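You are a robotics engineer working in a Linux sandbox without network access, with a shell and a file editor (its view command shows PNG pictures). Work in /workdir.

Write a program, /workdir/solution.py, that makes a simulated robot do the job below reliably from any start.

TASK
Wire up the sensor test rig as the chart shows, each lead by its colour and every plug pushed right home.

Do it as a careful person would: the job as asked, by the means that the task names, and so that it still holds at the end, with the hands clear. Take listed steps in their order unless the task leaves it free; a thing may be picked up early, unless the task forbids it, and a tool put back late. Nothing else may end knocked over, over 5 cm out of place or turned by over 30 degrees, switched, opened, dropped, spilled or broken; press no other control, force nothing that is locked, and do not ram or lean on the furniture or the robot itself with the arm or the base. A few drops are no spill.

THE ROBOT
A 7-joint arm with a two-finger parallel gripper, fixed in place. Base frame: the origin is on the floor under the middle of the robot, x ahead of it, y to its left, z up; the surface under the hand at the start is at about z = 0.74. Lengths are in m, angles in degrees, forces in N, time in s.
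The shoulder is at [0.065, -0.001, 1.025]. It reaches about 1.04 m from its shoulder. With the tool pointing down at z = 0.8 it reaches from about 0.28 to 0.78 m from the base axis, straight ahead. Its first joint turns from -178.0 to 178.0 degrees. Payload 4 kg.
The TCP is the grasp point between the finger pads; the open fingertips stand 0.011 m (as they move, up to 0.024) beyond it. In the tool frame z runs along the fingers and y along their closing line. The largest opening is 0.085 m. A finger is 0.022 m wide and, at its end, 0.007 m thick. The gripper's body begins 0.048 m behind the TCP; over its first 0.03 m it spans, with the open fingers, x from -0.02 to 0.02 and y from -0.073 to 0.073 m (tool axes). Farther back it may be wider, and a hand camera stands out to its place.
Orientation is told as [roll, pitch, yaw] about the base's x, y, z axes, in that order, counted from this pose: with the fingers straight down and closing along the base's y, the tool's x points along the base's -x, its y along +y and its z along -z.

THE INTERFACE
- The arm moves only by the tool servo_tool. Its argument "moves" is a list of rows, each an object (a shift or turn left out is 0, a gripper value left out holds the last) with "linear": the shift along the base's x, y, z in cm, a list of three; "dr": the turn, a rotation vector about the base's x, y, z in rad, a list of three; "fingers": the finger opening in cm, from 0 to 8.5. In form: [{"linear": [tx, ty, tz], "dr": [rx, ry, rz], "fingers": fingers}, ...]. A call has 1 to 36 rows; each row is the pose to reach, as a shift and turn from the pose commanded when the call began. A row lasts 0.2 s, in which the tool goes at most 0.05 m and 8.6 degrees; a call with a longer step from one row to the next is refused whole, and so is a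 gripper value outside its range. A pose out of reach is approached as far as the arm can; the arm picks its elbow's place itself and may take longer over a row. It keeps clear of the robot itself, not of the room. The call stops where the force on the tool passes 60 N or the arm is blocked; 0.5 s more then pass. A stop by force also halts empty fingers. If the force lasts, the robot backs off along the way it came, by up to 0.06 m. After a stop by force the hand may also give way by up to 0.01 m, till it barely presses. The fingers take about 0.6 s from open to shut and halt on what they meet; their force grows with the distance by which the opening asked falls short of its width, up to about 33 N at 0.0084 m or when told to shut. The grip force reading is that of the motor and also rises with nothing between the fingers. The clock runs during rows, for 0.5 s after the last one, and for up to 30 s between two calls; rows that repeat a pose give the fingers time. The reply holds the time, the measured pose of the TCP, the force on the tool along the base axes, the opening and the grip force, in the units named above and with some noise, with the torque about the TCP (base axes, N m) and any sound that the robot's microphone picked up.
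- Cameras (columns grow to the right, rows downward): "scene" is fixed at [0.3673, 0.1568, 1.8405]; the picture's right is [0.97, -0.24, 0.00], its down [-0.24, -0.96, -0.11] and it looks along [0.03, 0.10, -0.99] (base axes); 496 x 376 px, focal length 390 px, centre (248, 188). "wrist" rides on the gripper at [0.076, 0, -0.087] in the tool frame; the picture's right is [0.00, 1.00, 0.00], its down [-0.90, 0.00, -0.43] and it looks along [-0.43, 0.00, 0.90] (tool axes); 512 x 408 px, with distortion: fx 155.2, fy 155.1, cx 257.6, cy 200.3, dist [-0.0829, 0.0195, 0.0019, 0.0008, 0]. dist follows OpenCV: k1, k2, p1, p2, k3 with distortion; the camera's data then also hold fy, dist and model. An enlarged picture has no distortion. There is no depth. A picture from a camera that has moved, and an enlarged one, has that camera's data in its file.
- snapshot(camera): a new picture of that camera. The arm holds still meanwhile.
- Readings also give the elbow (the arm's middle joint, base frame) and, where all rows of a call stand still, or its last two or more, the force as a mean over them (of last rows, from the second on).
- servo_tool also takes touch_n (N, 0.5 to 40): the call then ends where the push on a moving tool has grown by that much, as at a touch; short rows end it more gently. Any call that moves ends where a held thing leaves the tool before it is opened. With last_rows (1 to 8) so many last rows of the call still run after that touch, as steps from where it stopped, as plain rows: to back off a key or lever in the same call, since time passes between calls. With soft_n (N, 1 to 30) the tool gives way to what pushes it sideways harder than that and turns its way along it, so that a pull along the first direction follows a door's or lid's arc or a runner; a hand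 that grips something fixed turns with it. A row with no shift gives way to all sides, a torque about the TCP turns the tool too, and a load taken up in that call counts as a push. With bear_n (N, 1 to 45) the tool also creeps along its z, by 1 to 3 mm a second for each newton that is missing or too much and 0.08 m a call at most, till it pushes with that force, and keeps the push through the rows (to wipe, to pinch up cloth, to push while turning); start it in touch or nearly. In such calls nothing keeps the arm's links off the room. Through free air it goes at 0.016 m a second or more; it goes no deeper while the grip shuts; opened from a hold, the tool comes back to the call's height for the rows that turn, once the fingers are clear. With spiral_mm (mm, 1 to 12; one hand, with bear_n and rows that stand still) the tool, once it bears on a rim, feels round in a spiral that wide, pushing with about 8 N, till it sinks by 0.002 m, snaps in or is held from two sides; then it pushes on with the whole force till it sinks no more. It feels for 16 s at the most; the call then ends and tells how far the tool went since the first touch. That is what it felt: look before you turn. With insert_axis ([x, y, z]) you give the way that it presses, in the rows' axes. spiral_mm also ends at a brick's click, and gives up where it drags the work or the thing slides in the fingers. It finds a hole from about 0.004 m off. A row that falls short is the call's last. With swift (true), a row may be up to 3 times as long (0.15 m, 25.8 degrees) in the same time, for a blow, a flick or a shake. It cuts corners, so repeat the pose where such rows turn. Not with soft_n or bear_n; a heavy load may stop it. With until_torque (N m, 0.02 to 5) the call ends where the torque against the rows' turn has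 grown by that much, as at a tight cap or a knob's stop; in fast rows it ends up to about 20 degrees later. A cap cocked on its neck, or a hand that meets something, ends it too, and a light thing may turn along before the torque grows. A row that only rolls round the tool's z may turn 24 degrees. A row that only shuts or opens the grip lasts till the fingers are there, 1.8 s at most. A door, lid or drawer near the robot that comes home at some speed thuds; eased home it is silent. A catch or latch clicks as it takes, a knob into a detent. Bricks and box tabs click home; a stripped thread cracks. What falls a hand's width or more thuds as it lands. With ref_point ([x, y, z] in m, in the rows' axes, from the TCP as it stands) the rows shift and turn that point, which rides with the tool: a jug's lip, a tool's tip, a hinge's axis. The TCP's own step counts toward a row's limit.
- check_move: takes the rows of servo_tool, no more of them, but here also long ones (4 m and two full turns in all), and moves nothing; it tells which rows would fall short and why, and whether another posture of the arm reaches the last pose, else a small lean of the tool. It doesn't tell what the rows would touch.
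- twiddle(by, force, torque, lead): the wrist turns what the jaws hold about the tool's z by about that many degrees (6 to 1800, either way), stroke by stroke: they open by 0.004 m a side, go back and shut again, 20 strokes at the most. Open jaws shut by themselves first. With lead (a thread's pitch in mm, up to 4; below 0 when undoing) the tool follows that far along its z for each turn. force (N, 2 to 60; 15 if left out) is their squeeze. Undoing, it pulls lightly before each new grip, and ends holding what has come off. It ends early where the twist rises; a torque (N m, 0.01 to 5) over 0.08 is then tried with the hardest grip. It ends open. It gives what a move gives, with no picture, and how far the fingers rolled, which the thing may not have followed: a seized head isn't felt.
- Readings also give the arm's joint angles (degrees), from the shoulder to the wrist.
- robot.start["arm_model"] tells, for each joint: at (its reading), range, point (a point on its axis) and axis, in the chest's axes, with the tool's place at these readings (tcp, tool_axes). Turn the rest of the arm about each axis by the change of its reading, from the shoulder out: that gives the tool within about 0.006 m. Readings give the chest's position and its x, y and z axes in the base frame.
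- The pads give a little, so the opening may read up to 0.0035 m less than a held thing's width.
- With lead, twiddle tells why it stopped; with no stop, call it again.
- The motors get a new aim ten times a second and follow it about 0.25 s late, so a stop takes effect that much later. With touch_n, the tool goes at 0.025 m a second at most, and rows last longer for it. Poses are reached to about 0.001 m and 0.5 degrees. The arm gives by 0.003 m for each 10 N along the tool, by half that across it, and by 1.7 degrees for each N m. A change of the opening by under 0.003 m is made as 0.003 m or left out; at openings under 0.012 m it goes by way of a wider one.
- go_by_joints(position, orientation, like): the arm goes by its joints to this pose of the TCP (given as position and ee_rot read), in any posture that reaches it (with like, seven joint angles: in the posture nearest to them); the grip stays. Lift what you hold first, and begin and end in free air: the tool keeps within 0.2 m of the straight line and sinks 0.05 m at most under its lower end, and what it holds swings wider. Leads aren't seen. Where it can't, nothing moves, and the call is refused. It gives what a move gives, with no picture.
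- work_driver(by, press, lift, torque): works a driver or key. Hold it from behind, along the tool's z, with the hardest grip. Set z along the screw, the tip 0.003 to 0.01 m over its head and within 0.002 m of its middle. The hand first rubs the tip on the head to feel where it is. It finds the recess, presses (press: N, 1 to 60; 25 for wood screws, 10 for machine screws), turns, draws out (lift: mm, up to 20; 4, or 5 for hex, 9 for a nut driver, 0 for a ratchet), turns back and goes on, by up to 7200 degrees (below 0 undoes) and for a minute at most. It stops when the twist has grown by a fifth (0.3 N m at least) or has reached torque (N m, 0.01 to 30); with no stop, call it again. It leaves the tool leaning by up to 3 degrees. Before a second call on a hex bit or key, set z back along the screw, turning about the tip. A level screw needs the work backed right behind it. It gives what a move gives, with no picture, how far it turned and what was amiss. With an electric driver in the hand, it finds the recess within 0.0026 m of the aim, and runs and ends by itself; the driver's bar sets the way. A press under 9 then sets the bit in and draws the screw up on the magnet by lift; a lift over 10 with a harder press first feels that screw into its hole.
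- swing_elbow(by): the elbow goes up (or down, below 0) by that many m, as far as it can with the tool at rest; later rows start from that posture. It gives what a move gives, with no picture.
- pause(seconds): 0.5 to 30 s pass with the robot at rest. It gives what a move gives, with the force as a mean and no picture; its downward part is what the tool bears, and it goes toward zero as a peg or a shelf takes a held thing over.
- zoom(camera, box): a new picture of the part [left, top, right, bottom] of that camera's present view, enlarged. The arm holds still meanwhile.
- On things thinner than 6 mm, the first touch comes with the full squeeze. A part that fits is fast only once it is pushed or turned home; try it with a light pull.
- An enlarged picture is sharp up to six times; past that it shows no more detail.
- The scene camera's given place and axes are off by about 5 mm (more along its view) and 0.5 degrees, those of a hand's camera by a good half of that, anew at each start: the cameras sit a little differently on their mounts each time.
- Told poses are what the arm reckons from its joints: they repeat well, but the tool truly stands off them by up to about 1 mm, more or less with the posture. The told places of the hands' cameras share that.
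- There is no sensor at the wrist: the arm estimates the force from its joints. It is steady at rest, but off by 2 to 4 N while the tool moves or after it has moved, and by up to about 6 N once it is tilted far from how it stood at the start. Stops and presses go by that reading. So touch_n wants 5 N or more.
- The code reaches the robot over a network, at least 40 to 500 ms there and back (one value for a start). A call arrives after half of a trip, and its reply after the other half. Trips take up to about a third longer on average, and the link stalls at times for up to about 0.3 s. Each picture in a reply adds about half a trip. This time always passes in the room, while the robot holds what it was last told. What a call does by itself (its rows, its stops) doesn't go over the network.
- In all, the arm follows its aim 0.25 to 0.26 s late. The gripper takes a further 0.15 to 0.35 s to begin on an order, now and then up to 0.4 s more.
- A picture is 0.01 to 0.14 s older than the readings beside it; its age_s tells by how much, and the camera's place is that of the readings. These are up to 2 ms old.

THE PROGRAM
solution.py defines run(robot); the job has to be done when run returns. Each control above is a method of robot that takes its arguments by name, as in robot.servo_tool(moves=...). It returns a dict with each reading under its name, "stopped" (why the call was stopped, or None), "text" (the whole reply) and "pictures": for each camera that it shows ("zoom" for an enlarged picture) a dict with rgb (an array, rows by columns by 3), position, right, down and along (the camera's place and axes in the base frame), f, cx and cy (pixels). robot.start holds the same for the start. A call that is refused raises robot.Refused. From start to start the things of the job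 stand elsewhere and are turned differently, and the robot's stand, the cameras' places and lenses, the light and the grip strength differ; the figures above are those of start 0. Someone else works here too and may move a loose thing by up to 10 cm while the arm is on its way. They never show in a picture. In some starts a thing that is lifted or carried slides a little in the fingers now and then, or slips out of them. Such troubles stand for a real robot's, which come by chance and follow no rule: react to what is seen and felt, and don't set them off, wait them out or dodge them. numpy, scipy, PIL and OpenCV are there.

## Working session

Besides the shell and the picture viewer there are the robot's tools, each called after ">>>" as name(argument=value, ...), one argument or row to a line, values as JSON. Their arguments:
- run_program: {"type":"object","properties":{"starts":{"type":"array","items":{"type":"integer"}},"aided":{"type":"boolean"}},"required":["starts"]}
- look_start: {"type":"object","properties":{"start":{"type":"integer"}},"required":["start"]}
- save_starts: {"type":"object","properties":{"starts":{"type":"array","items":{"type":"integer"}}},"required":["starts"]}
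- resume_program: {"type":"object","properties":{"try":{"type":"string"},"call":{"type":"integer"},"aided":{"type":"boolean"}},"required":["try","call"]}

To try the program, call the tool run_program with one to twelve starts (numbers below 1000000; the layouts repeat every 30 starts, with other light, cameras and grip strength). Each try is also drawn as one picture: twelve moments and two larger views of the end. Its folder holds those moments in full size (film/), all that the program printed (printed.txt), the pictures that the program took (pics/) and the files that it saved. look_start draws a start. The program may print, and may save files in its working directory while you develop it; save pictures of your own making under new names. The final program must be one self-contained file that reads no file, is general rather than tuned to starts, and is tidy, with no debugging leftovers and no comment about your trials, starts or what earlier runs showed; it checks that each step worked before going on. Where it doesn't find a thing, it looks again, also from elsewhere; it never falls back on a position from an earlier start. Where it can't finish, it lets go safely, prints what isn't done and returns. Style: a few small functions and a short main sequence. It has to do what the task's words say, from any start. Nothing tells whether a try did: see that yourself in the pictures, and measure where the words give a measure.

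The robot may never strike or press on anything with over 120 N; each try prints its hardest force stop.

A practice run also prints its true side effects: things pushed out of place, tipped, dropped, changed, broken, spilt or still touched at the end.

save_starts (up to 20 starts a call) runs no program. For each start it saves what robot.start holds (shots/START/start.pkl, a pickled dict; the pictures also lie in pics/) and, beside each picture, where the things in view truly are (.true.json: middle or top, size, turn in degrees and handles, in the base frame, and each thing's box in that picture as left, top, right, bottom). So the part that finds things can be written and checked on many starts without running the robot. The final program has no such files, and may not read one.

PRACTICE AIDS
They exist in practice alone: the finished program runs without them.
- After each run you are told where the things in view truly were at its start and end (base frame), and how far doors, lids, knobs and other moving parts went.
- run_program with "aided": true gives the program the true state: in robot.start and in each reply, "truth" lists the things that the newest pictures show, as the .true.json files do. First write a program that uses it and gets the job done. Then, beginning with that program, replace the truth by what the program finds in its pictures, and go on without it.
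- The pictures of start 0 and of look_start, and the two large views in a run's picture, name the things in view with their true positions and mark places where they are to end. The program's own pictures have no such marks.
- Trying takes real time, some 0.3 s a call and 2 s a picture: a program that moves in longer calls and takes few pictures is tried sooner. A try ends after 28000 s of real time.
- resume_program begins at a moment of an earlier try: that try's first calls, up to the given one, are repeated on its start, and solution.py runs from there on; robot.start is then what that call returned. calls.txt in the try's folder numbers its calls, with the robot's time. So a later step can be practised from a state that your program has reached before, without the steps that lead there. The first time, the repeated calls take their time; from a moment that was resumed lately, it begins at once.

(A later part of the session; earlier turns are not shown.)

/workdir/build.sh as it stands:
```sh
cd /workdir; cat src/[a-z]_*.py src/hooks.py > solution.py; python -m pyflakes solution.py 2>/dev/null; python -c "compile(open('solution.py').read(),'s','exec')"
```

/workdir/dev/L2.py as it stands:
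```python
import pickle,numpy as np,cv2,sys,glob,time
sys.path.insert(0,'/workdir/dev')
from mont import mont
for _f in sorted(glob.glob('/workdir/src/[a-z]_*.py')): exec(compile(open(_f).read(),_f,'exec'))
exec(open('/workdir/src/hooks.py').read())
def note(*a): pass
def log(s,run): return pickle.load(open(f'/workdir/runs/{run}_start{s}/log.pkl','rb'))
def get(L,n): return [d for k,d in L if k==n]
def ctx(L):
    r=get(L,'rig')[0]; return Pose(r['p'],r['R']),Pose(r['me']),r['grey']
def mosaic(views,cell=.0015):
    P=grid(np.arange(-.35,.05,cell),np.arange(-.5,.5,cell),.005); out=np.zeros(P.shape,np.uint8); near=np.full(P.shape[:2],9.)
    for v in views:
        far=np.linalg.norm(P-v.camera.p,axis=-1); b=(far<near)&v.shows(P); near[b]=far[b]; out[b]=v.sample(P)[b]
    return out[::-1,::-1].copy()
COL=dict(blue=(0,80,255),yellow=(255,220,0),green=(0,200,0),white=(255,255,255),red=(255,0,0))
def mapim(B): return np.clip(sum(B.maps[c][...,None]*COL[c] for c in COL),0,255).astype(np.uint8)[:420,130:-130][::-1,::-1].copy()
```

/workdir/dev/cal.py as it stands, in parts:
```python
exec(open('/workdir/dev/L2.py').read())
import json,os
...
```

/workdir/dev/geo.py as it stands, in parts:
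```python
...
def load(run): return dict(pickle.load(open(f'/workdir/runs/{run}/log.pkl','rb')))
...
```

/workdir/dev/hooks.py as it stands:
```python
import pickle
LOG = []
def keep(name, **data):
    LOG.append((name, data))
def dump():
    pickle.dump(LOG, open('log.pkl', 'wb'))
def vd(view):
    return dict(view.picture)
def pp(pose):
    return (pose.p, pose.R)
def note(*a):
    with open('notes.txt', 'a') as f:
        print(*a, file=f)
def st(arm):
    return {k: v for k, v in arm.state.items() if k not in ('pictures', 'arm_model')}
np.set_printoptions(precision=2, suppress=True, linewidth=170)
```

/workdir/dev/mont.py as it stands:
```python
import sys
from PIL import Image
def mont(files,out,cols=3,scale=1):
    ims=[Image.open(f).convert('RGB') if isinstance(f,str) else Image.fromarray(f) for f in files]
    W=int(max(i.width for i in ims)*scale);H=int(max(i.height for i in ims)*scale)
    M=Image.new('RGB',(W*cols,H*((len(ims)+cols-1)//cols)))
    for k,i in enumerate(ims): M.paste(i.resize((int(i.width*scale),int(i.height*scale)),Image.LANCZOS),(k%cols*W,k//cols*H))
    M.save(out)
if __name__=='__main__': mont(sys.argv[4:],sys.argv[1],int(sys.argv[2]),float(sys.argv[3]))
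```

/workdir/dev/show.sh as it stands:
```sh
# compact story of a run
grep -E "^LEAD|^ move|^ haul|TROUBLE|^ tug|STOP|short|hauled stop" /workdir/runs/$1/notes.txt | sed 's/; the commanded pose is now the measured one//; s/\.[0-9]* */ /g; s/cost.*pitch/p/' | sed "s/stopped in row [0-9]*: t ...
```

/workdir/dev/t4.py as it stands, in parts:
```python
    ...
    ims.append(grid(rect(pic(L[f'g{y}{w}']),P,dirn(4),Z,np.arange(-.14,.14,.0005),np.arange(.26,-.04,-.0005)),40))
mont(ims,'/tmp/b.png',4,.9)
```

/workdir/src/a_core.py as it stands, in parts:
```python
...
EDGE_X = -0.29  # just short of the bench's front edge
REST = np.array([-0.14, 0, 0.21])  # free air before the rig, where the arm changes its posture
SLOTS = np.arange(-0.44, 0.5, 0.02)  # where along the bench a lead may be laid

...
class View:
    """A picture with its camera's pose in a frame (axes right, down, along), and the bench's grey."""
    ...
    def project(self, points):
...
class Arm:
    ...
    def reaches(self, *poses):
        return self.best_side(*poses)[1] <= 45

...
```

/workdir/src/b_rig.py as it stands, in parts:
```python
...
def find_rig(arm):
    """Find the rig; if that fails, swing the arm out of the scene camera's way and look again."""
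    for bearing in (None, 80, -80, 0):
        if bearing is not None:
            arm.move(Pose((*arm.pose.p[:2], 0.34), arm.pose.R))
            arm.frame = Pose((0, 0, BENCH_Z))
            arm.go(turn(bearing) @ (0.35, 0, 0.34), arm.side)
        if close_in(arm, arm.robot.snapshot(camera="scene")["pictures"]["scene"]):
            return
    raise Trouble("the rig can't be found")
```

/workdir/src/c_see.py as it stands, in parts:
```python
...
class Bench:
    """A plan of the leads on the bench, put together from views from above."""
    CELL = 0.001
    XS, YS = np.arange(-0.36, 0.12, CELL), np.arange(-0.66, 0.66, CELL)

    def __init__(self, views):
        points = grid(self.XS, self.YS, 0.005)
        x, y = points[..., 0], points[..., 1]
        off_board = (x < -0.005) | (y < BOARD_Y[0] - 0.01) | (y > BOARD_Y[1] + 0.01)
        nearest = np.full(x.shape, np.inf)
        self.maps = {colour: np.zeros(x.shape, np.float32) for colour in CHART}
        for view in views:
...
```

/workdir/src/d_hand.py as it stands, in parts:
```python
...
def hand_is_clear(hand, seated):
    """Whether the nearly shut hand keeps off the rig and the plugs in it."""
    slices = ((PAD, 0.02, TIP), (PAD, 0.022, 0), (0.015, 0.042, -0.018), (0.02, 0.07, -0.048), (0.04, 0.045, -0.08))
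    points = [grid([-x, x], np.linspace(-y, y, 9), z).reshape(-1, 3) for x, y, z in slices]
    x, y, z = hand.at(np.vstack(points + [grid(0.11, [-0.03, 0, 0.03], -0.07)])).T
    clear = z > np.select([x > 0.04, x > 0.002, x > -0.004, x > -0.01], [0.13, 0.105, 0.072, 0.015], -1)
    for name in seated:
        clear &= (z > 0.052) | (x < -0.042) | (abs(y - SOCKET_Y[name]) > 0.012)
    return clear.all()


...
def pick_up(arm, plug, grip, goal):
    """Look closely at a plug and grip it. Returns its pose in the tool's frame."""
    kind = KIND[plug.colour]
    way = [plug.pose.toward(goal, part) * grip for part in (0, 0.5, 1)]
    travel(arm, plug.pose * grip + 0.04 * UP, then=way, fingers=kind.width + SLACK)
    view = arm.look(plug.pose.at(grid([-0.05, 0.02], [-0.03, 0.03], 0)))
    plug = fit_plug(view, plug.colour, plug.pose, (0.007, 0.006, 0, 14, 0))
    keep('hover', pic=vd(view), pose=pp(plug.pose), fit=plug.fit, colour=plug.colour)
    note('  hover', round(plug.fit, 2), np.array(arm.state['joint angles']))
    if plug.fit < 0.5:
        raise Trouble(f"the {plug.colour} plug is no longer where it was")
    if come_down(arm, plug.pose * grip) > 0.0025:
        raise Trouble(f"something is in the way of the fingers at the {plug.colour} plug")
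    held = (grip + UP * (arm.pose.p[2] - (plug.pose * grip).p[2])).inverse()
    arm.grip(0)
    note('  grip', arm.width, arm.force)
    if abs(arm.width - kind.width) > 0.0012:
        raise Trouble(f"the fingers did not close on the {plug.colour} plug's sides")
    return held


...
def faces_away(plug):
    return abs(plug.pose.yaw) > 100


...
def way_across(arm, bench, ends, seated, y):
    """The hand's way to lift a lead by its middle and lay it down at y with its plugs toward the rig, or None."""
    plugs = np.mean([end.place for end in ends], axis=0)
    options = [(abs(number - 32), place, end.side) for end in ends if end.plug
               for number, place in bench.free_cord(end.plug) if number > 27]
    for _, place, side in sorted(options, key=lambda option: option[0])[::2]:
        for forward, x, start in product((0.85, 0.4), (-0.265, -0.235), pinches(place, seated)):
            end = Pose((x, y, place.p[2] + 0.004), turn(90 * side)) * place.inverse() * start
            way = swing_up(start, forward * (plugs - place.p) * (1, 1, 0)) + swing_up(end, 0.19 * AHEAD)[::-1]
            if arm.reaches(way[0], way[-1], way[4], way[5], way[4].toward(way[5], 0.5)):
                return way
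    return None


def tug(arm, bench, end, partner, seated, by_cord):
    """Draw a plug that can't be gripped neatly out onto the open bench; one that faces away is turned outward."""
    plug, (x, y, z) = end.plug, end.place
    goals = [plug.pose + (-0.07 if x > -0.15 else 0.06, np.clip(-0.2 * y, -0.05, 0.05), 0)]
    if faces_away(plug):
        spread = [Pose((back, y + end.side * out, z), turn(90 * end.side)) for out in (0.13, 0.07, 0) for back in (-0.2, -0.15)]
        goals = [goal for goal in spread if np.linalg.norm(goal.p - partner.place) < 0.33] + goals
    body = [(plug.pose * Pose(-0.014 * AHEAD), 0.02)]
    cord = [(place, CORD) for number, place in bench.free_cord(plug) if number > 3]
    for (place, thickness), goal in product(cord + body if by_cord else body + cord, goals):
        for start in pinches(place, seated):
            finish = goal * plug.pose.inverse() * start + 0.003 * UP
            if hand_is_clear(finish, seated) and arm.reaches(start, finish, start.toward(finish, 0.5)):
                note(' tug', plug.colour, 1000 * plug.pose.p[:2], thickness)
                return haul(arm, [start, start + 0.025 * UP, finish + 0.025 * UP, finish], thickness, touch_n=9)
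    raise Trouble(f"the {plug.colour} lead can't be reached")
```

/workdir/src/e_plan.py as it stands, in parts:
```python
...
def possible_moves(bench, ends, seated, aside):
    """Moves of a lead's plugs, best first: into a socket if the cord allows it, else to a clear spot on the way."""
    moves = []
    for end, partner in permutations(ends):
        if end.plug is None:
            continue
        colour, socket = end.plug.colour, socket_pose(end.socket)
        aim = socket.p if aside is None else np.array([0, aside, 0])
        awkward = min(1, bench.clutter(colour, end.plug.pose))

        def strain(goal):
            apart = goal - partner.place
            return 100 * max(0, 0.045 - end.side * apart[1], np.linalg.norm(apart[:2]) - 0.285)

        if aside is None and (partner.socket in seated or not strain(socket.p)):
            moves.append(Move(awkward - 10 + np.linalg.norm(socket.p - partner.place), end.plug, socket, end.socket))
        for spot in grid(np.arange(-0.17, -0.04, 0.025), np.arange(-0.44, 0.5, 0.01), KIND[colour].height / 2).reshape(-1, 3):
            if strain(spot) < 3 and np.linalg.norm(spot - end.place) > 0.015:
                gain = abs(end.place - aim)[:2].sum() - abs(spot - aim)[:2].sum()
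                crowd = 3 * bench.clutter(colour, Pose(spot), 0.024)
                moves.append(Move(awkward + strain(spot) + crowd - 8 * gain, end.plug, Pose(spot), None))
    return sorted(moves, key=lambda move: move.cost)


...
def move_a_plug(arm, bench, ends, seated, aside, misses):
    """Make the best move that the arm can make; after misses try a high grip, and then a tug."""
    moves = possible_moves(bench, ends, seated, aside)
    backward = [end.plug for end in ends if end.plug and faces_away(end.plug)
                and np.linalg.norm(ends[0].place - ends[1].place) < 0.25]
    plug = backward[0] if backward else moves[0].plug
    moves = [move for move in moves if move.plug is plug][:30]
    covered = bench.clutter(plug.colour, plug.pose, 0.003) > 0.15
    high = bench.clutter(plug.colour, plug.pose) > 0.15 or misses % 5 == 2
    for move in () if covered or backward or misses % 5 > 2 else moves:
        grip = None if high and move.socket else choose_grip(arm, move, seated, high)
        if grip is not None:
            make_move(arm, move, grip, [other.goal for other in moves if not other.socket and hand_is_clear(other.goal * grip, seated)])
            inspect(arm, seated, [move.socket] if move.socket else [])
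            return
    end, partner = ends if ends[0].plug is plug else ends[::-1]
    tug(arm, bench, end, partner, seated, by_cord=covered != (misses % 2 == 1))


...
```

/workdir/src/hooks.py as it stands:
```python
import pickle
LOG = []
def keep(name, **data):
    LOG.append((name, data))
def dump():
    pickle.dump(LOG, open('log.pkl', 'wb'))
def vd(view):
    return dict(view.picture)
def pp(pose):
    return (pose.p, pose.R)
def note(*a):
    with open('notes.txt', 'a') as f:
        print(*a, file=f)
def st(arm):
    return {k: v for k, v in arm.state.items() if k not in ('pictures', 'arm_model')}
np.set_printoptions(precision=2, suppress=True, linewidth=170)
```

```bash
cd /workdir && head -4 runs/022_start0/notes.txt; sh dev/show.sh 022_start0 45
```

```text
scene 8.380213
wrist 14.119876
calib [1.14 2.25 2.46] 1.9375101
rig [501.72 395.85 740.03] 45.01675990382366 10
      1 LEAD white False None | move white [ -95 -210 ] 55 -> RECEIVER p 15 t 4576  | TROUBLE the white plug is no longer where it was |
      1 LEAD white False None | move white [ -96 -211 ] 55 -> RECEIVER p 15 t 4632  | TROUBLE the white plug is no longer where it was |
      1 LEAD white False -0  | haul [-267 -200 ] 89 -> [-265 -200 ] 90 t 4688  |
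      1 LEAD white False None | move white [ -78 -163 ] -10 -> USB 2 p 15 t 4759  |
      1 LEAD white False None | move white [-111 -235 ] 10 -> RECEIVER p 15 t 4840  | TROUBLE the white plug is no longer where it was |
      1 LEAD white False None | move white [-112 -235 ] 10 -> RECEIVER p 15 t 4896  | TROUBLE the white plug is no longer where it was |
      1 LEAD white False None | move white [-112 -235 ] 10 -> [ -45 -240 ] p 0 t 4953  | TROUBLE the white plug is no longer where it was |
      1 LEAD white False None | tug white [-112 -235 ] 0  | haul [-173 -240 ] -20 -> [-243 -193 ] -20 t 5009  |
      1 LEAD white False None | move white [-196 -221 ] -35 -> RECEIVER p 15 t 5078  |  STOP stopped in row 3: it sank and bears again, or is held from two sides [-0 -0 0 ] 5142  |
      1 LEAD green False None | move green [-216 -128 ] -155 -> RADIO p 15 t 5250  | TROUBLE the green plug is no longer where it was |
      1 LEAD green False None | move green [-216 -128 ] -155 -> RADIO p 15 t 5304  | TROUBLE the green plug is no longer where it was |
      1 LEAD green False None | move green [-216 -128 ] -155 -> [ -45 -160 ] p 0 t 5358  | TROUBLE the fingers did not close on the green plug's sides |
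      1 LEAD green False None | tug green [-218 -127 ] 0  | haul [-206 -121 ] -155 -> [-200 -243 ] -90 t 5417  |
      1 LEAD green False None | move green [-214 -229 ] -155 -> RADIO p 15 t 5486  | TROUBLE the green plug is no longer where it was |
      1 LEAD green False None | move green [-214 -229 ] -155 -> RADIO p 15 t 5539  | TROUBLE the green plug is no longer where it was |
      1 LEAD green False None | move green [-214 -229 ] -155 -> [ -45 -160 ] p 0 t 5594  | TROUBLE the green plug is no longer where it was |
      1 LEAD green False None | tug green [-215 -230 ] 0  | haul [-203 -224 ] -155 -> [-200 -216 ] -90 t 5647  |
      1 LEAD green False None | move green [-197 -223 ] -140 -> RADIO p 15 t 5712  | TROUBLE the green plug is no longer where it was |
      1 LEAD green False None | move green [-198 -221 ] -145 -> RADIO p 15 t 5765  | TROUBLE the green plug is no longer where it was |
      1 LEAD green False None | move green [-197 -223 ] -140 -> [ -45 -160 ] p 0 t 5819  | TROUBLE the green plug is no longer where it was |
      1 LEAD green False None | tug green [-197 -223 ] 0  | haul [-134 -178 ] -143 -> [-193 -146 ] -93 t 5872  | TROUBLE the fingers did not close on the lead |
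      1 LEAD green False None | tug green [-203 -214 ] 0  | haul [-191 -207 ] -150 -> [-150 -270 ] -90 t 5931  |
      1 LEAD green False None | move green [-166 -266 ] -125 -> [ -45 -160 ] p 0 t 5999  | TROUBLE the green plug is no longer where it was |
      1 LEAD green False None | move green [-166 -265 ] -125 -> [ -45 -160 ] p 0 t 6054  | TROUBLE the green plug is no longer where it was |
      1 LEAD green False None | move green [-167 -266 ] -125 -> [ -45 -160 ] p 0 t 6109  | TROUBLE the green plug is no longer where it was |
      1 LEAD green False None | tug green [-166 -266 ] 0  | haul [-134 -223 ] -137 -> [-148 -212 ] -102 t 6165  |
      1 LEAD green False None | move green [-171 -252 ] -120 -> [ -45 -160 ] p 0 t 6228  | TROUBLE the green plug is no longer where it was |
      1 LEAD yellow False 0  | tug yellow [-235 537 ] 0  | haul [-221 535 ] 175 -> [-200 593 ] 90 t 6282  |  STOP stopped in row 11: the force on the tool passed its limit at 60 N (the readings are from after the stop |  short stopped in row 11: the force on the tool passed its limit at 60 N (the readings are from after the sto | TROUBLE the arm fell short of its goal |
      1 LEAD yellow False 0  | tug yellow [-235 537 ] 0  | haul [-182 532 ] 175 -> [-200 553 ] 90 t 6356  | TROUBLE the fingers did not close on the lead |
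      1 LEAD yellow False 0  | tug yellow [-235 537 ] 0  | haul [-221 535 ] 175 -> [-200 593 ] 90 t 6415  |  STOP stopped in row 14: the force on the tool passed its limit at 60 N (the readings are from after the stop |  short stopped in row 14: the force on the tool passed its limit at 60 N (the readings are from after the sto | TROUBLE the arm fell short of its goal |
      1 LEAD yellow False 0  | tug yellow [-236 537 ] 0  | haul [-183 532 ] 175 -> [-200 553 ] 90 t 6469  | TROUBLE the fingers did not close on the lead |
      1 LEAD yellow False 0  | tug yellow [-235 537 ] 0  | haul [-221 535 ] 175 -> [-200 593 ] 90 t 6527  |  STOP stopped in row 14: the force on the tool passed its limit at 60 N (the readings are from after the stop |  short stopped in row 14: the force on the tool passed its limit at 60 N (the readings are from after the sto | TROUBLE the arm fell short of its goal |
      1 LEAD yellow False 0  | tug yellow [-236 537 ] 0  | haul [-183 532 ] 178 -> [-200 553 ] 93 t 6581  |  STOP stopped in row 15: the force on the tool passed its limit at 60 N (the readings are from after the stop |  short stopped in row 15: the force on the tool passed its limit at 60 N (the readings are from after the sto | TROUBLE the arm fell short of its goal |
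      1 LEAD yellow False 0  | tug yellow [-235 537 ] 0  | haul [-221 535 ] 175 -> [-200 593 ] 90 t 6635  |  STOP stopped in row 15: the force on the tool passed its limit at 60 N (the readings are from after the stop |  short stopped in row 15: the force on the tool passed its limit at 60 N (the readings are from after the sto | TROUBLE the arm fell short of its goal |
      1 LEAD yellow False 0  | tug yellow [-235 537 ] 0  | haul [-182 532 ] 175 -> [-200 553 ] 90 t 6690  | TROUBLE the fingers did not close on the lead |
      1 LEAD yellow False 0  | tug yellow [-235 537 ] 0  | haul [-221 535 ] 175 -> [-200 593 ] 90 t 6748  |  STOP stopped in row 15: the force on the tool passed its limit at 60 N (the readings are from after the stop |  short stopped in row 15: the force on the tool passed its limit at 60 N (the readings are from after the sto | TROUBLE the arm fell short of its goal |
      1 LEAD yellow False 0  | tug yellow [-235 537 ] 0  | haul [-182 532 ] 175 -> [-200 553 ] 90 t 6802  | TROUBLE the fingers did not close on the lead |
      1 LEAD yellow False None | tug yellow [-235 537 ] 0  | haul [-221 535 ] 175 -> [-200 593 ] 90 t 6859  |  STOP stopped in row 15: the force on the tool passed its limit at 60 N (the readings are from after the stop |  short stopped in row 15: the force on the tool passed its limit at 60 N (the readings are from after the sto | TROUBLE the arm fell short of its goal |
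      1 LEAD yellow False None | tug yellow [-235 537 ] 0  | haul [-182 532 ] 175 -> [-200 553 ] 90 t 6912  | TROUBLE the fingers did not close on the lead |
      1 LEAD yellow False None | tug yellow [-235 537 ] 0  | haul [-221 535 ] 175 -> [-200 593 ] 90 t 6970  |  STOP stopped in row 15: the force on the tool passed its limit at 60 N (the readings are from after the stop |  short stopped in row 15: the force on the tool passed its limit at 60 N (the readings are from after the sto | TROUBLE the arm fell short of its goal |
      1 LEAD yellow False None | tug yellow [-236 537 ] 0  | haul [-183 532 ] 175 -> [-200 553 ] 90 t 7023  | TROUBLE the fingers did not close on the lead |
      1 LEAD yellow False None | tug yellow [-235 537 ] 0  | haul [-221 535 ] 175 -> [-200 593 ] 90 t 7081  |  STOP stopped in row 15: the force on the tool passed its limit at 60 N (the readings are from after the stop |  short stopped in row 15: the force on the tool passed its limit at 60 N (the readings are from after the sto | TROUBLE the arm fell short of its goal |
      1 LEAD yellow False None | tug yellow [-235 537 ] 0  | haul [-182 532 ] 178 -> [-199 553 ] 93 t 7136  |  STOP stopped in row 15: the force on the tool passed its limit at 60 N (the readings are from after the stop |  short stopped in row 15: the force on the tool passed its limit at 60 N (the readings are from after the sto | TROUBLE the arm fell short of its goal |
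      1 LEAD yellow False None | tug yellow [-235 537 ] 0  | haul [-221 535 ] 175 -> [-200 593 ] 90 t 7190  |  STOP stopped in row 15: the force on the tool passed its limit at 60 N (the readings are from after the stop |  short stopped in row 15: the force on the tool passed its limit at 60 N (the readings are from after the sto | TROUBLE the arm fell short of its goal |
      1 LEAD yellow False None | tug yellow [-235 537 ] 0  | haul [-182 532 ] 178 -> [-200 553 ] 93 t 7245  |  STOP stopped in row 15: the force on the tool passed its limit at 60 N (the readings are from after the stop |  short stopped in row 15: the force on the tool passed its limit at 60 N (the readings are from after the sto | TROUBLE the arm fell short of its goal |
```

```bash
cd /workdir && sh dev/show.sh 022_start0 400 | head -48 | cut -c1-190; grep -m2 -A1 "passed its limit" runs/022_start0/notes.txt | cut -c1-330; cat > dev/hv.py <<'EOF'
exec(open('/workdir/dev/L2.py').read())
L=log(sys.argv[2],sys.argv[1]); ims=[]; rig,me,grey=ctx(L)
H=[d for d in get(L,'hover') if d['fit']<float(sys.argv[3])]
for d in H[::max(1,len(H)//10)][:10]:
    im=cv2.resize(np.asarray(d['pic']['rgb']),(256,204)); cv2.putText(im,f"{d['colour']} {d['fit']:.2f}",(2,14),0,.5,(255,255,0),1); ims.append(im)
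mont(ims,'/tmp/b.png',5,1)
EOF
python dev/hv.py 022 0 0.5
```

```text
      1 
      1 LEAD blue False 0  | tug blue [-137 -30 ] 0  | haul [-124 -29 ] 5 -> [-200 85 ] -90 t 1192  |
      1 LEAD blue False 0  | tug blue [-219 98 ] 0  | haul [-209 89 ] 140 -> [-200 154 ] 90 t 1244  |
      1 LEAD blue False 0  | move blue [-138 -138 ] -150 -> USB 1 p 5 t 1352  |
      1 LEAD blue False None | tug blue [-193 184 ] 0  | haul [-184 174 ] 130 -> [-200 300 ] 90 t 1461  | TROUBLE the fingers did not close on the lead |
      1 LEAD blue False None | tug blue [-192 185 ] 0  | haul [-157 141 ] 124 -> [-201 259 ] 84 t 1581  |
      1 LEAD blue False None | move blue [-206 310 ] 105 -> [-45 260 ] p 5 t 1669  |
      1 LEAD blue False None | move blue [-46 263 ] 25 -> CAMERA p 15 t 1745  |
      1 LEAD yellow False -0  | tug yellow [-130 395 ] 0  | haul [-118 402 ] -150 -> [-200 511 ] 90 t 1827  |
      1 LEAD yellow False -0  | tug yellow [-234 540 ] 0  | haul [-220 537 ] 170 -> [-200 596 ] 90 t 1902  |  STOP stopped in row 14: the force on the tool passed its limit at 60 N (the read
      1 LEAD yellow False -0  | tug yellow [-234 539 ] 0  | haul [-181 530 ] 173 -> [-199 555 ] 93 t 1959  |  hauled TOUCH 0 [ 0 -0 -0 ] [-195 542 48 ] | TROUBLE the lead could not be taken 
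      1 LEAD yellow False -0  | tug yellow [-236 537 ] 0  | haul [-222 535 ] 175 -> [-200 593 ] 90 t 2029  |  STOP stopped in row 15: the force on the tool passed its limit at 60 N (the read
      1 LEAD yellow False -0  | tug yellow [-235 537 ] 0  | haul [-182 532 ] 178 -> [-200 553 ] 93 t 2083  |  STOP stopped in row 15: the force on the tool passed its limit at 60 N (the read
      1 LEAD yellow False -0  | tug yellow [-235 537 ] 0  | haul [-221 535 ] 175 -> [-200 593 ] 90 t 2139  |  STOP stopped in row 15: the force on the tool passed its limit at 60 N (the read
      1 LEAD yellow False -0  | tug yellow [-235 537 ] 0  | haul [-182 532 ] 175 -> [-200 553 ] 90 t 2195  | TROUBLE the fingers did not close on the lead |
      1 LEAD yellow False -0  | tug yellow [-235 537 ] 0  | haul [-221 535 ] 175 -> [-200 593 ] 90 t 2252  |  STOP stopped in row 15: the force on the tool passed its limit at 60 N (the read
      1 LEAD yellow False -0  | tug yellow [-235 537 ] 0  | haul [-182 532 ] 175 -> [-200 553 ] 90 t 2308  | TROUBLE the fingers did not close on the lead |
      1 LEAD yellow False -0  | tug yellow [-235 537 ] 0  | haul [-221 535 ] 175 -> [-200 593 ] 90 t 2365  |  STOP stopped in row 15: the force on the tool passed its limit at 60 N (the read
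      1 LEAD yellow False None | tug yellow [-235 537 ] 0  | haul [-182 531 ] 175 -> [-200 553 ] 90 t 2421  | TROUBLE the fingers did not close on the lead |
      1 LEAD yellow False None | tug yellow [-235 537 ] 0  | haul [-221 535 ] 175 -> [-200 593 ] 90 t 2479  |  STOP stopped in row 15: the force on the tool passed its limit at 60 N (the rea
      1 LEAD yellow False None | tug yellow [-235 537 ] 0  | haul [-182 532 ] 175 -> [-200 553 ] 90 t 2536  | TROUBLE the fingers did not close on the lead |
      1 LEAD yellow False None | tug yellow [-235 537 ] 0  | haul [-221 535 ] 175 -> [-200 593 ] 90 t 2594  |  STOP stopped in row 15: the force on the tool passed its limit at 60 N (the rea
      1 LEAD yellow False None | tug yellow [-235 537 ] 0  | haul [-182 532 ] 178 -> [-199 553 ] 93 t 2647  |  STOP stopped in row 14: the force on the tool passed its limit at 60 N (the rea
      1 LEAD yellow False None | tug yellow [-236 537 ] 0  | haul [-222 535 ] 175 -> [-200 593 ] 90 t 2699  |  STOP stopped in row 15: the force on the tool passed its limit at 60 N (the rea
      1 LEAD yellow False None | tug yellow [-235 537 ] 0  | haul [-182 531 ] 175 -> [-200 553 ] 90 t 2754  | TROUBLE the fingers did not close on the lead |
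      1 LEAD yellow False None | tug yellow [-235 537 ] 0  | haul [-221 535 ] 175 -> [-200 593 ] 90 t 2812  |  STOP stopped in row 14: the force on the tool passed its limit at 60 N (the rea
      1 LEAD green False -0  | tug green [-104 132 ] 0  | haul [-90 135 ] 10 -> [-200 248 ] -90 t 2868  |
      1 LEAD green False -0  | tug green [-192 267 ] 0  | haul [-178 263 ] 165 -> [-200 323 ] 90 t 2942  |
      1 LEAD green False -0  | move green [-216 339 ] 150 -> [-45 150 ] p 0 t 3014  |
      1 LEAD green False -0  | tug green [-148 61 ] 0  | haul [-138 71 ] -135 -> [-200 -54 ] -90 t 3098  |
      1 LEAD green False -0  | tug green [-215 -62 ] 0  | haul [-205 -52 ] -135 -> [-200 -178 ] -90 t 3185  |
      1 LEAD green False -0  | move green [-136 74 ] -115 -> [ -45 -240 ] p 25 t 3256  |
      1 LEAD green False -0  | tug green [-192 -198 ] 0  | haul [-186 -186 ] -115 -> [-200 -314 ] -90 t 3344  |
      1 LEAD white False -0  | tug white [-204 121 ] 0  | haul [-194 112 ] 140 -> [-200 177 ] 90 t 3416  |
      1 LEAD white False -0  | haul [-94 1 ] 115 -> [-265 -160 ] 90 t 3501  |
      1 LEAD green False -0  | haul [-69 5 ] -33 -> [-265 -80 ] -90 t 3559  |
      1 LEAD green True 0  | haul [-267 -91 ] 107 -> [-265 40 ] 90 t 3630  |
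      1 LEAD green True 0  | haul [-257 41 ] 101 -> [-265 40 ] 90 t 3717  |
      1 LEAD white True 0  | haul [-275 -170 ] 86 -> [-265 180 ] 90 t 3783  |
      1 LEAD green False None | move green [-143 -17 ] -85 -> RADIO p 15 t 3851  | TROUBLE the green plug is no longer where it was |
      1 LEAD green False None | move green [-143 -18 ] -85 -> RADIO p 15 t 3910  | TROUBLE the green plug is no longer where it was |
      1 LEAD green False None | move green [-143 -17 ] -85 -> [ -45 -160 ] p 0 t 3968  | TROUBLE the green plug is no longer where it was |
      1 LEAD green False None | tug green [-143 -17 ] 0  | haul [-148 35 ] -85 -> [-218 39 ] -85 t 4041  |
      1 LEAD green False None | move green [-203 -3 ] -100 -> RADIO p 15 t 4091  | TROUBLE the green plug is no longer where it was |
      1 LEAD green False None | move green [-203 -4 ] -100 -> RADIO p 15 t 4150  | TROUBLE the green plug is no longer where it was |
      1 LEAD green False None | tug green [-205 -3 ] 0  | haul [-201 10 ] -105 -> [-200 -119 ] -90 t 4211  |
      1 LEAD green False None | move green [-97 87 ] 15 -> LAN 2 p 15 t 4296  |
      1 LEAD red False None | move red [ -94 -327 ] -30 -> BATTERY p 15 t 4359  |
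  STOP stopped in row 14: the force on the tool passed its limit at 60 N (the readings are from after the stop); the commanded pose is now the measured one [-0.22  0.53  0.14] 1912.1
  short stopped in row 14: the force on the tool passed its limit at 60 N (the readings are from after the stop); the commanded pose is now the measured one [ 0.   -0.01  0.08] [84.0, 52.9, -32.2, 60.7, 26.5, 70.7, -77.9]
 TROUBLE the arm fell short of its goal
```

View /tmp/b.png

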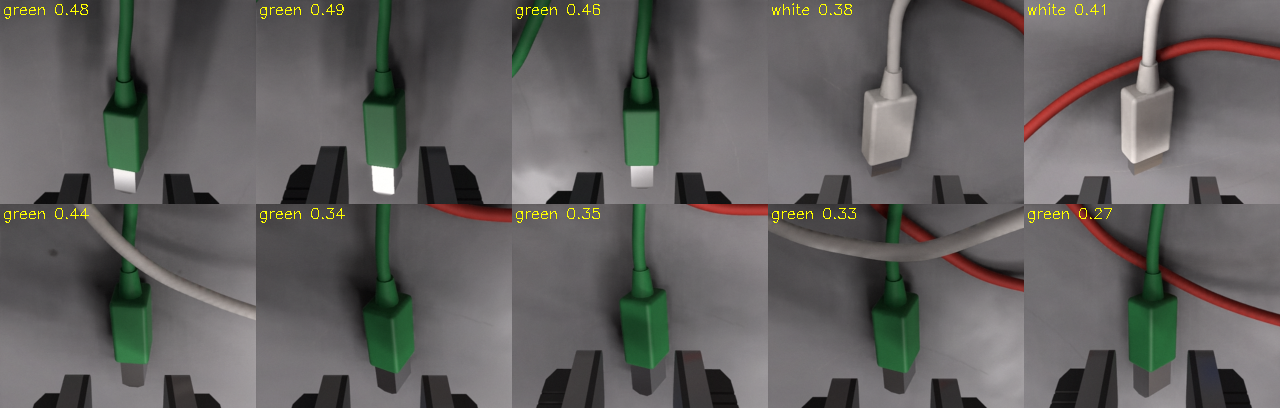

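View /workdir/runs/022_start0/film.png

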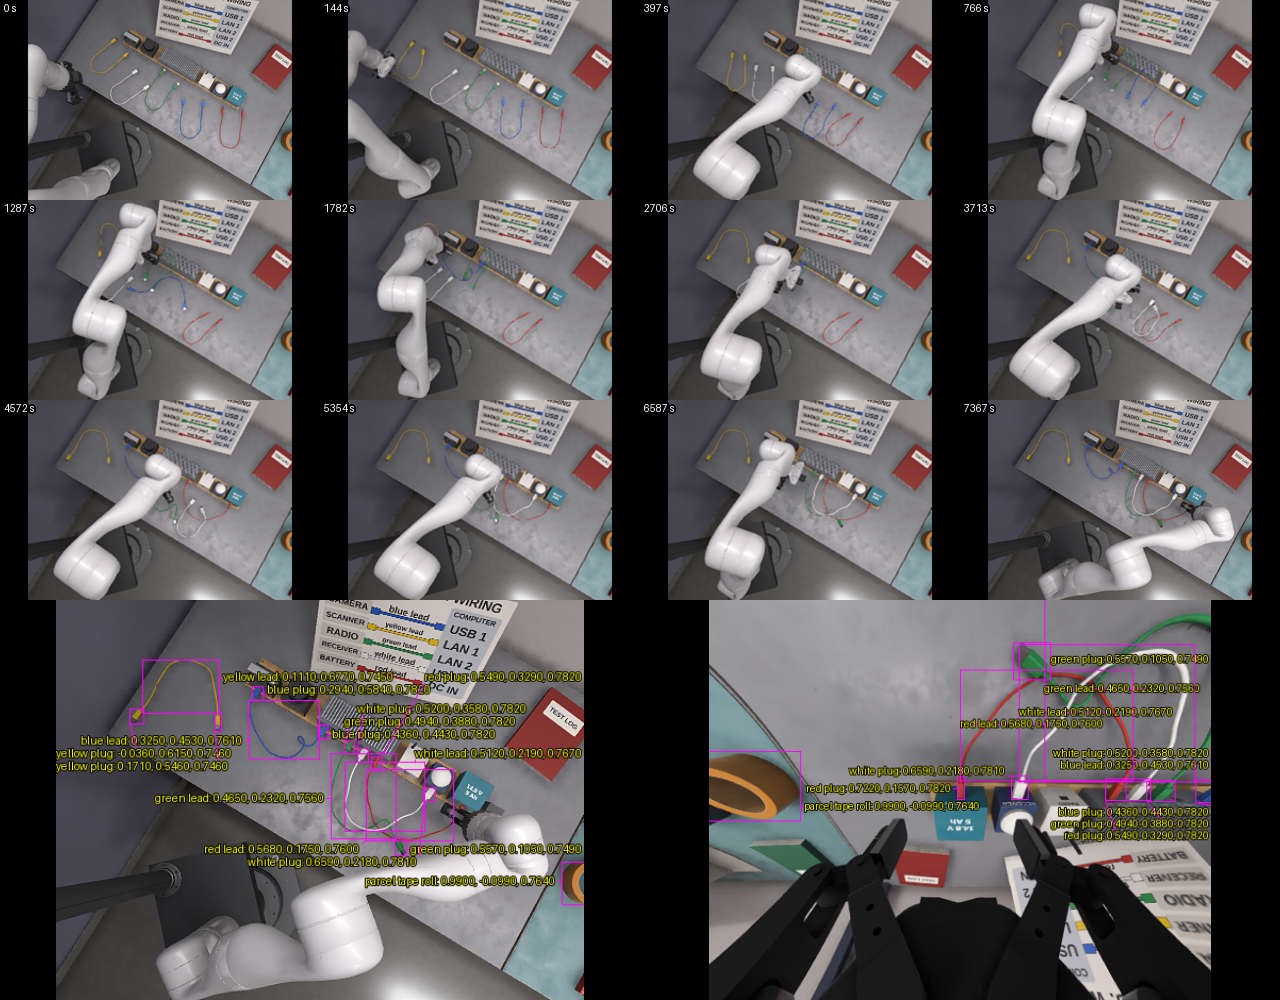

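```bash
cd /workdir && cat > dev/walls.py <<'EOF'
exec(open('/workdir/dev/L2.py').read())
ims=[]
for run,s in (('014',0),('014',3),('014',6),('014',2),('013',13),('014',5)):
    L=log(s,run); rig,me,grey=ctx(L); S=get(L,'survey')[0]
    v=max([View(p,rig,me,grey) for p in S['pics']],key=lambda v:v.camera.p[1])
    st=pickle.load(open(f'shots/{s}/start.pkl','rb'))
    for v in (View(st['pictures']['scene'],rig),View(st['pictures']['wrist'],rig)):
        im=v.rgb.copy()
        for y in (0.58,):
            pts=v.project(np.array([[x,y,0] for x in np.linspace(-.3,.3,13)]+[[-.3,y,z] for z in np.linspace(-.74,.5,20)]))
            for p in pts:
                if abs(p).max()<2000: cv2.circle(im,(int(p[0]),int(p[1])),2,(255,0,0),-1)
        ims.append(cv2.resize(im,(400,304)))
mont(ims,'/tmp/a.png',4,1)
EOF
python dev/walls.py
```

```text
(no output)
```

View /tmp/a.png

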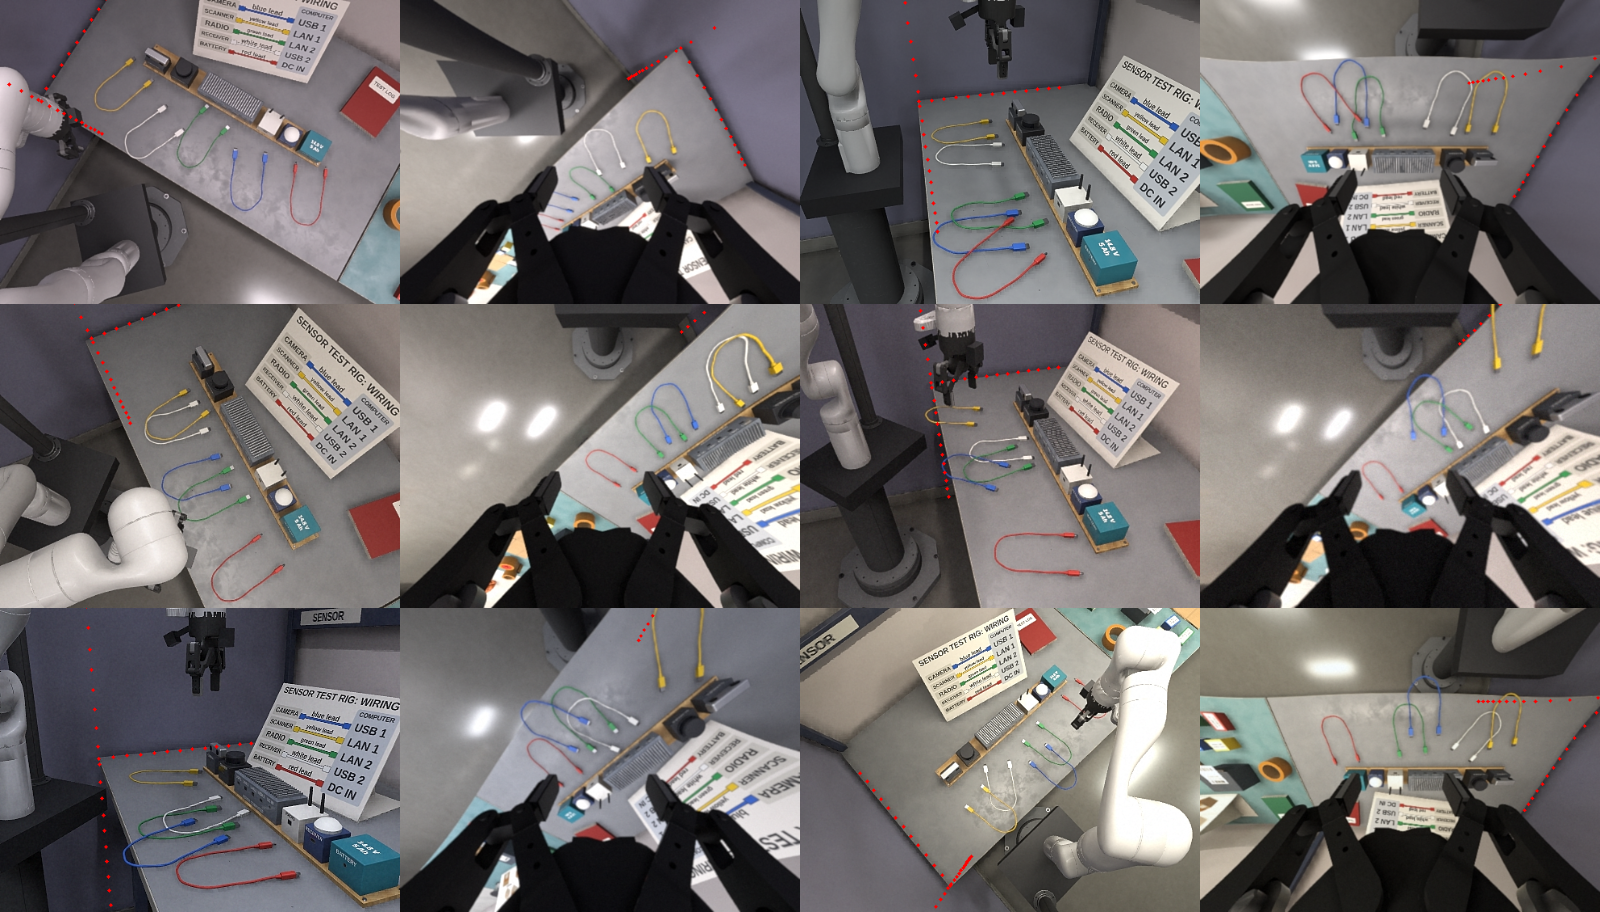

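```bash
cd /workdir && python - <<'EOF'
s=open('src/a_core.py').read()
s=s.replace("REST = np","WALL_Y = 0.57  # just short of the wall at the bench's left end\nREST = np")
s=s.replace("SLOTS = np.arange(-0.44, 0.5, 0.02)","SLOTS = np.arange(-0.44, 0.47, 0.02)")
open('src/a_core.py','w').write(s)
s=open('src/b_rig.py').read()
s=s.replace("(None, 80, -80, 0)","(None, -60, 45, 0)")
open('src/b_rig.py','w').write(s)
s=open('src/d_hand.py').read()
s=s.replace('keeps off the rig and the plugs in it."""','keeps off the wall, the rig and the plugs in it."""')
s=s.replace("    return clear.all()","    return clear.all() and y.max() < WALL_Y")
s=s.replace("if plug.fit < 0.5:","if plug.fit < 0.25:")
s=s.replace("            if arm.reaches(way[0], way[-1], way[4]","            if hand_is_clear(end, seated) and arm.reaches(way[0], way[-1], way[4]")
s=s.replace("for back in (-0.2, -0.15)","for back in (-0.2, -0.16)")
open('src/d_hand.py','w').write(s)
s=open('src/e_plan.py').read()
s=s.replace('''faces_away(end.plug)
                and np.linalg.norm(ends[0].place - ends[1].place) < 0.25]''','''faces_away(end.plug) and end.place[0] > -0.15]''')
s=s.replace("np.arange(-0.44, 0.5, 0.01)","np.arange(-0.44, 0.47, 0.01)")
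open('src/e_plan.py','w').write(s)
s=open('src/c_see.py').read()
s=s.replace("np.arange(-0.66, 0.66, CELL)","np.arange(-0.66, WALL_Y, CELL)")
open('src/c_see.py','w').write(s)
EOF
sh build.sh
cat > dev/res.sh <<'EOF'
# one line per try: counts of lifts, tugs, troubles
for d in /workdir/runs/$1_*; do n=$d/notes.txt; echo "$(basename $d) $(tail -1 $d/printed.txt | cut -c1-40) | hauls $(grep -c '^ haul' $n) tugs $(grep -c '^ tug' $n) moves $(grep -c '^ move' $n) | $(grep -E '^(calib|rig)' $n | awk '{printf "%s ", $NF}' | cut -c1-4,9-) z $(grep '^rig' $n | tr -d '[]' | awk '{print $4}') | $(grep TROUBLE $n | sed 's/ TROUBLE //' | sort | uniq -c | tr -s ' ' | tr '\n' ';')"; done
EOF
```

```text
(no output)
```

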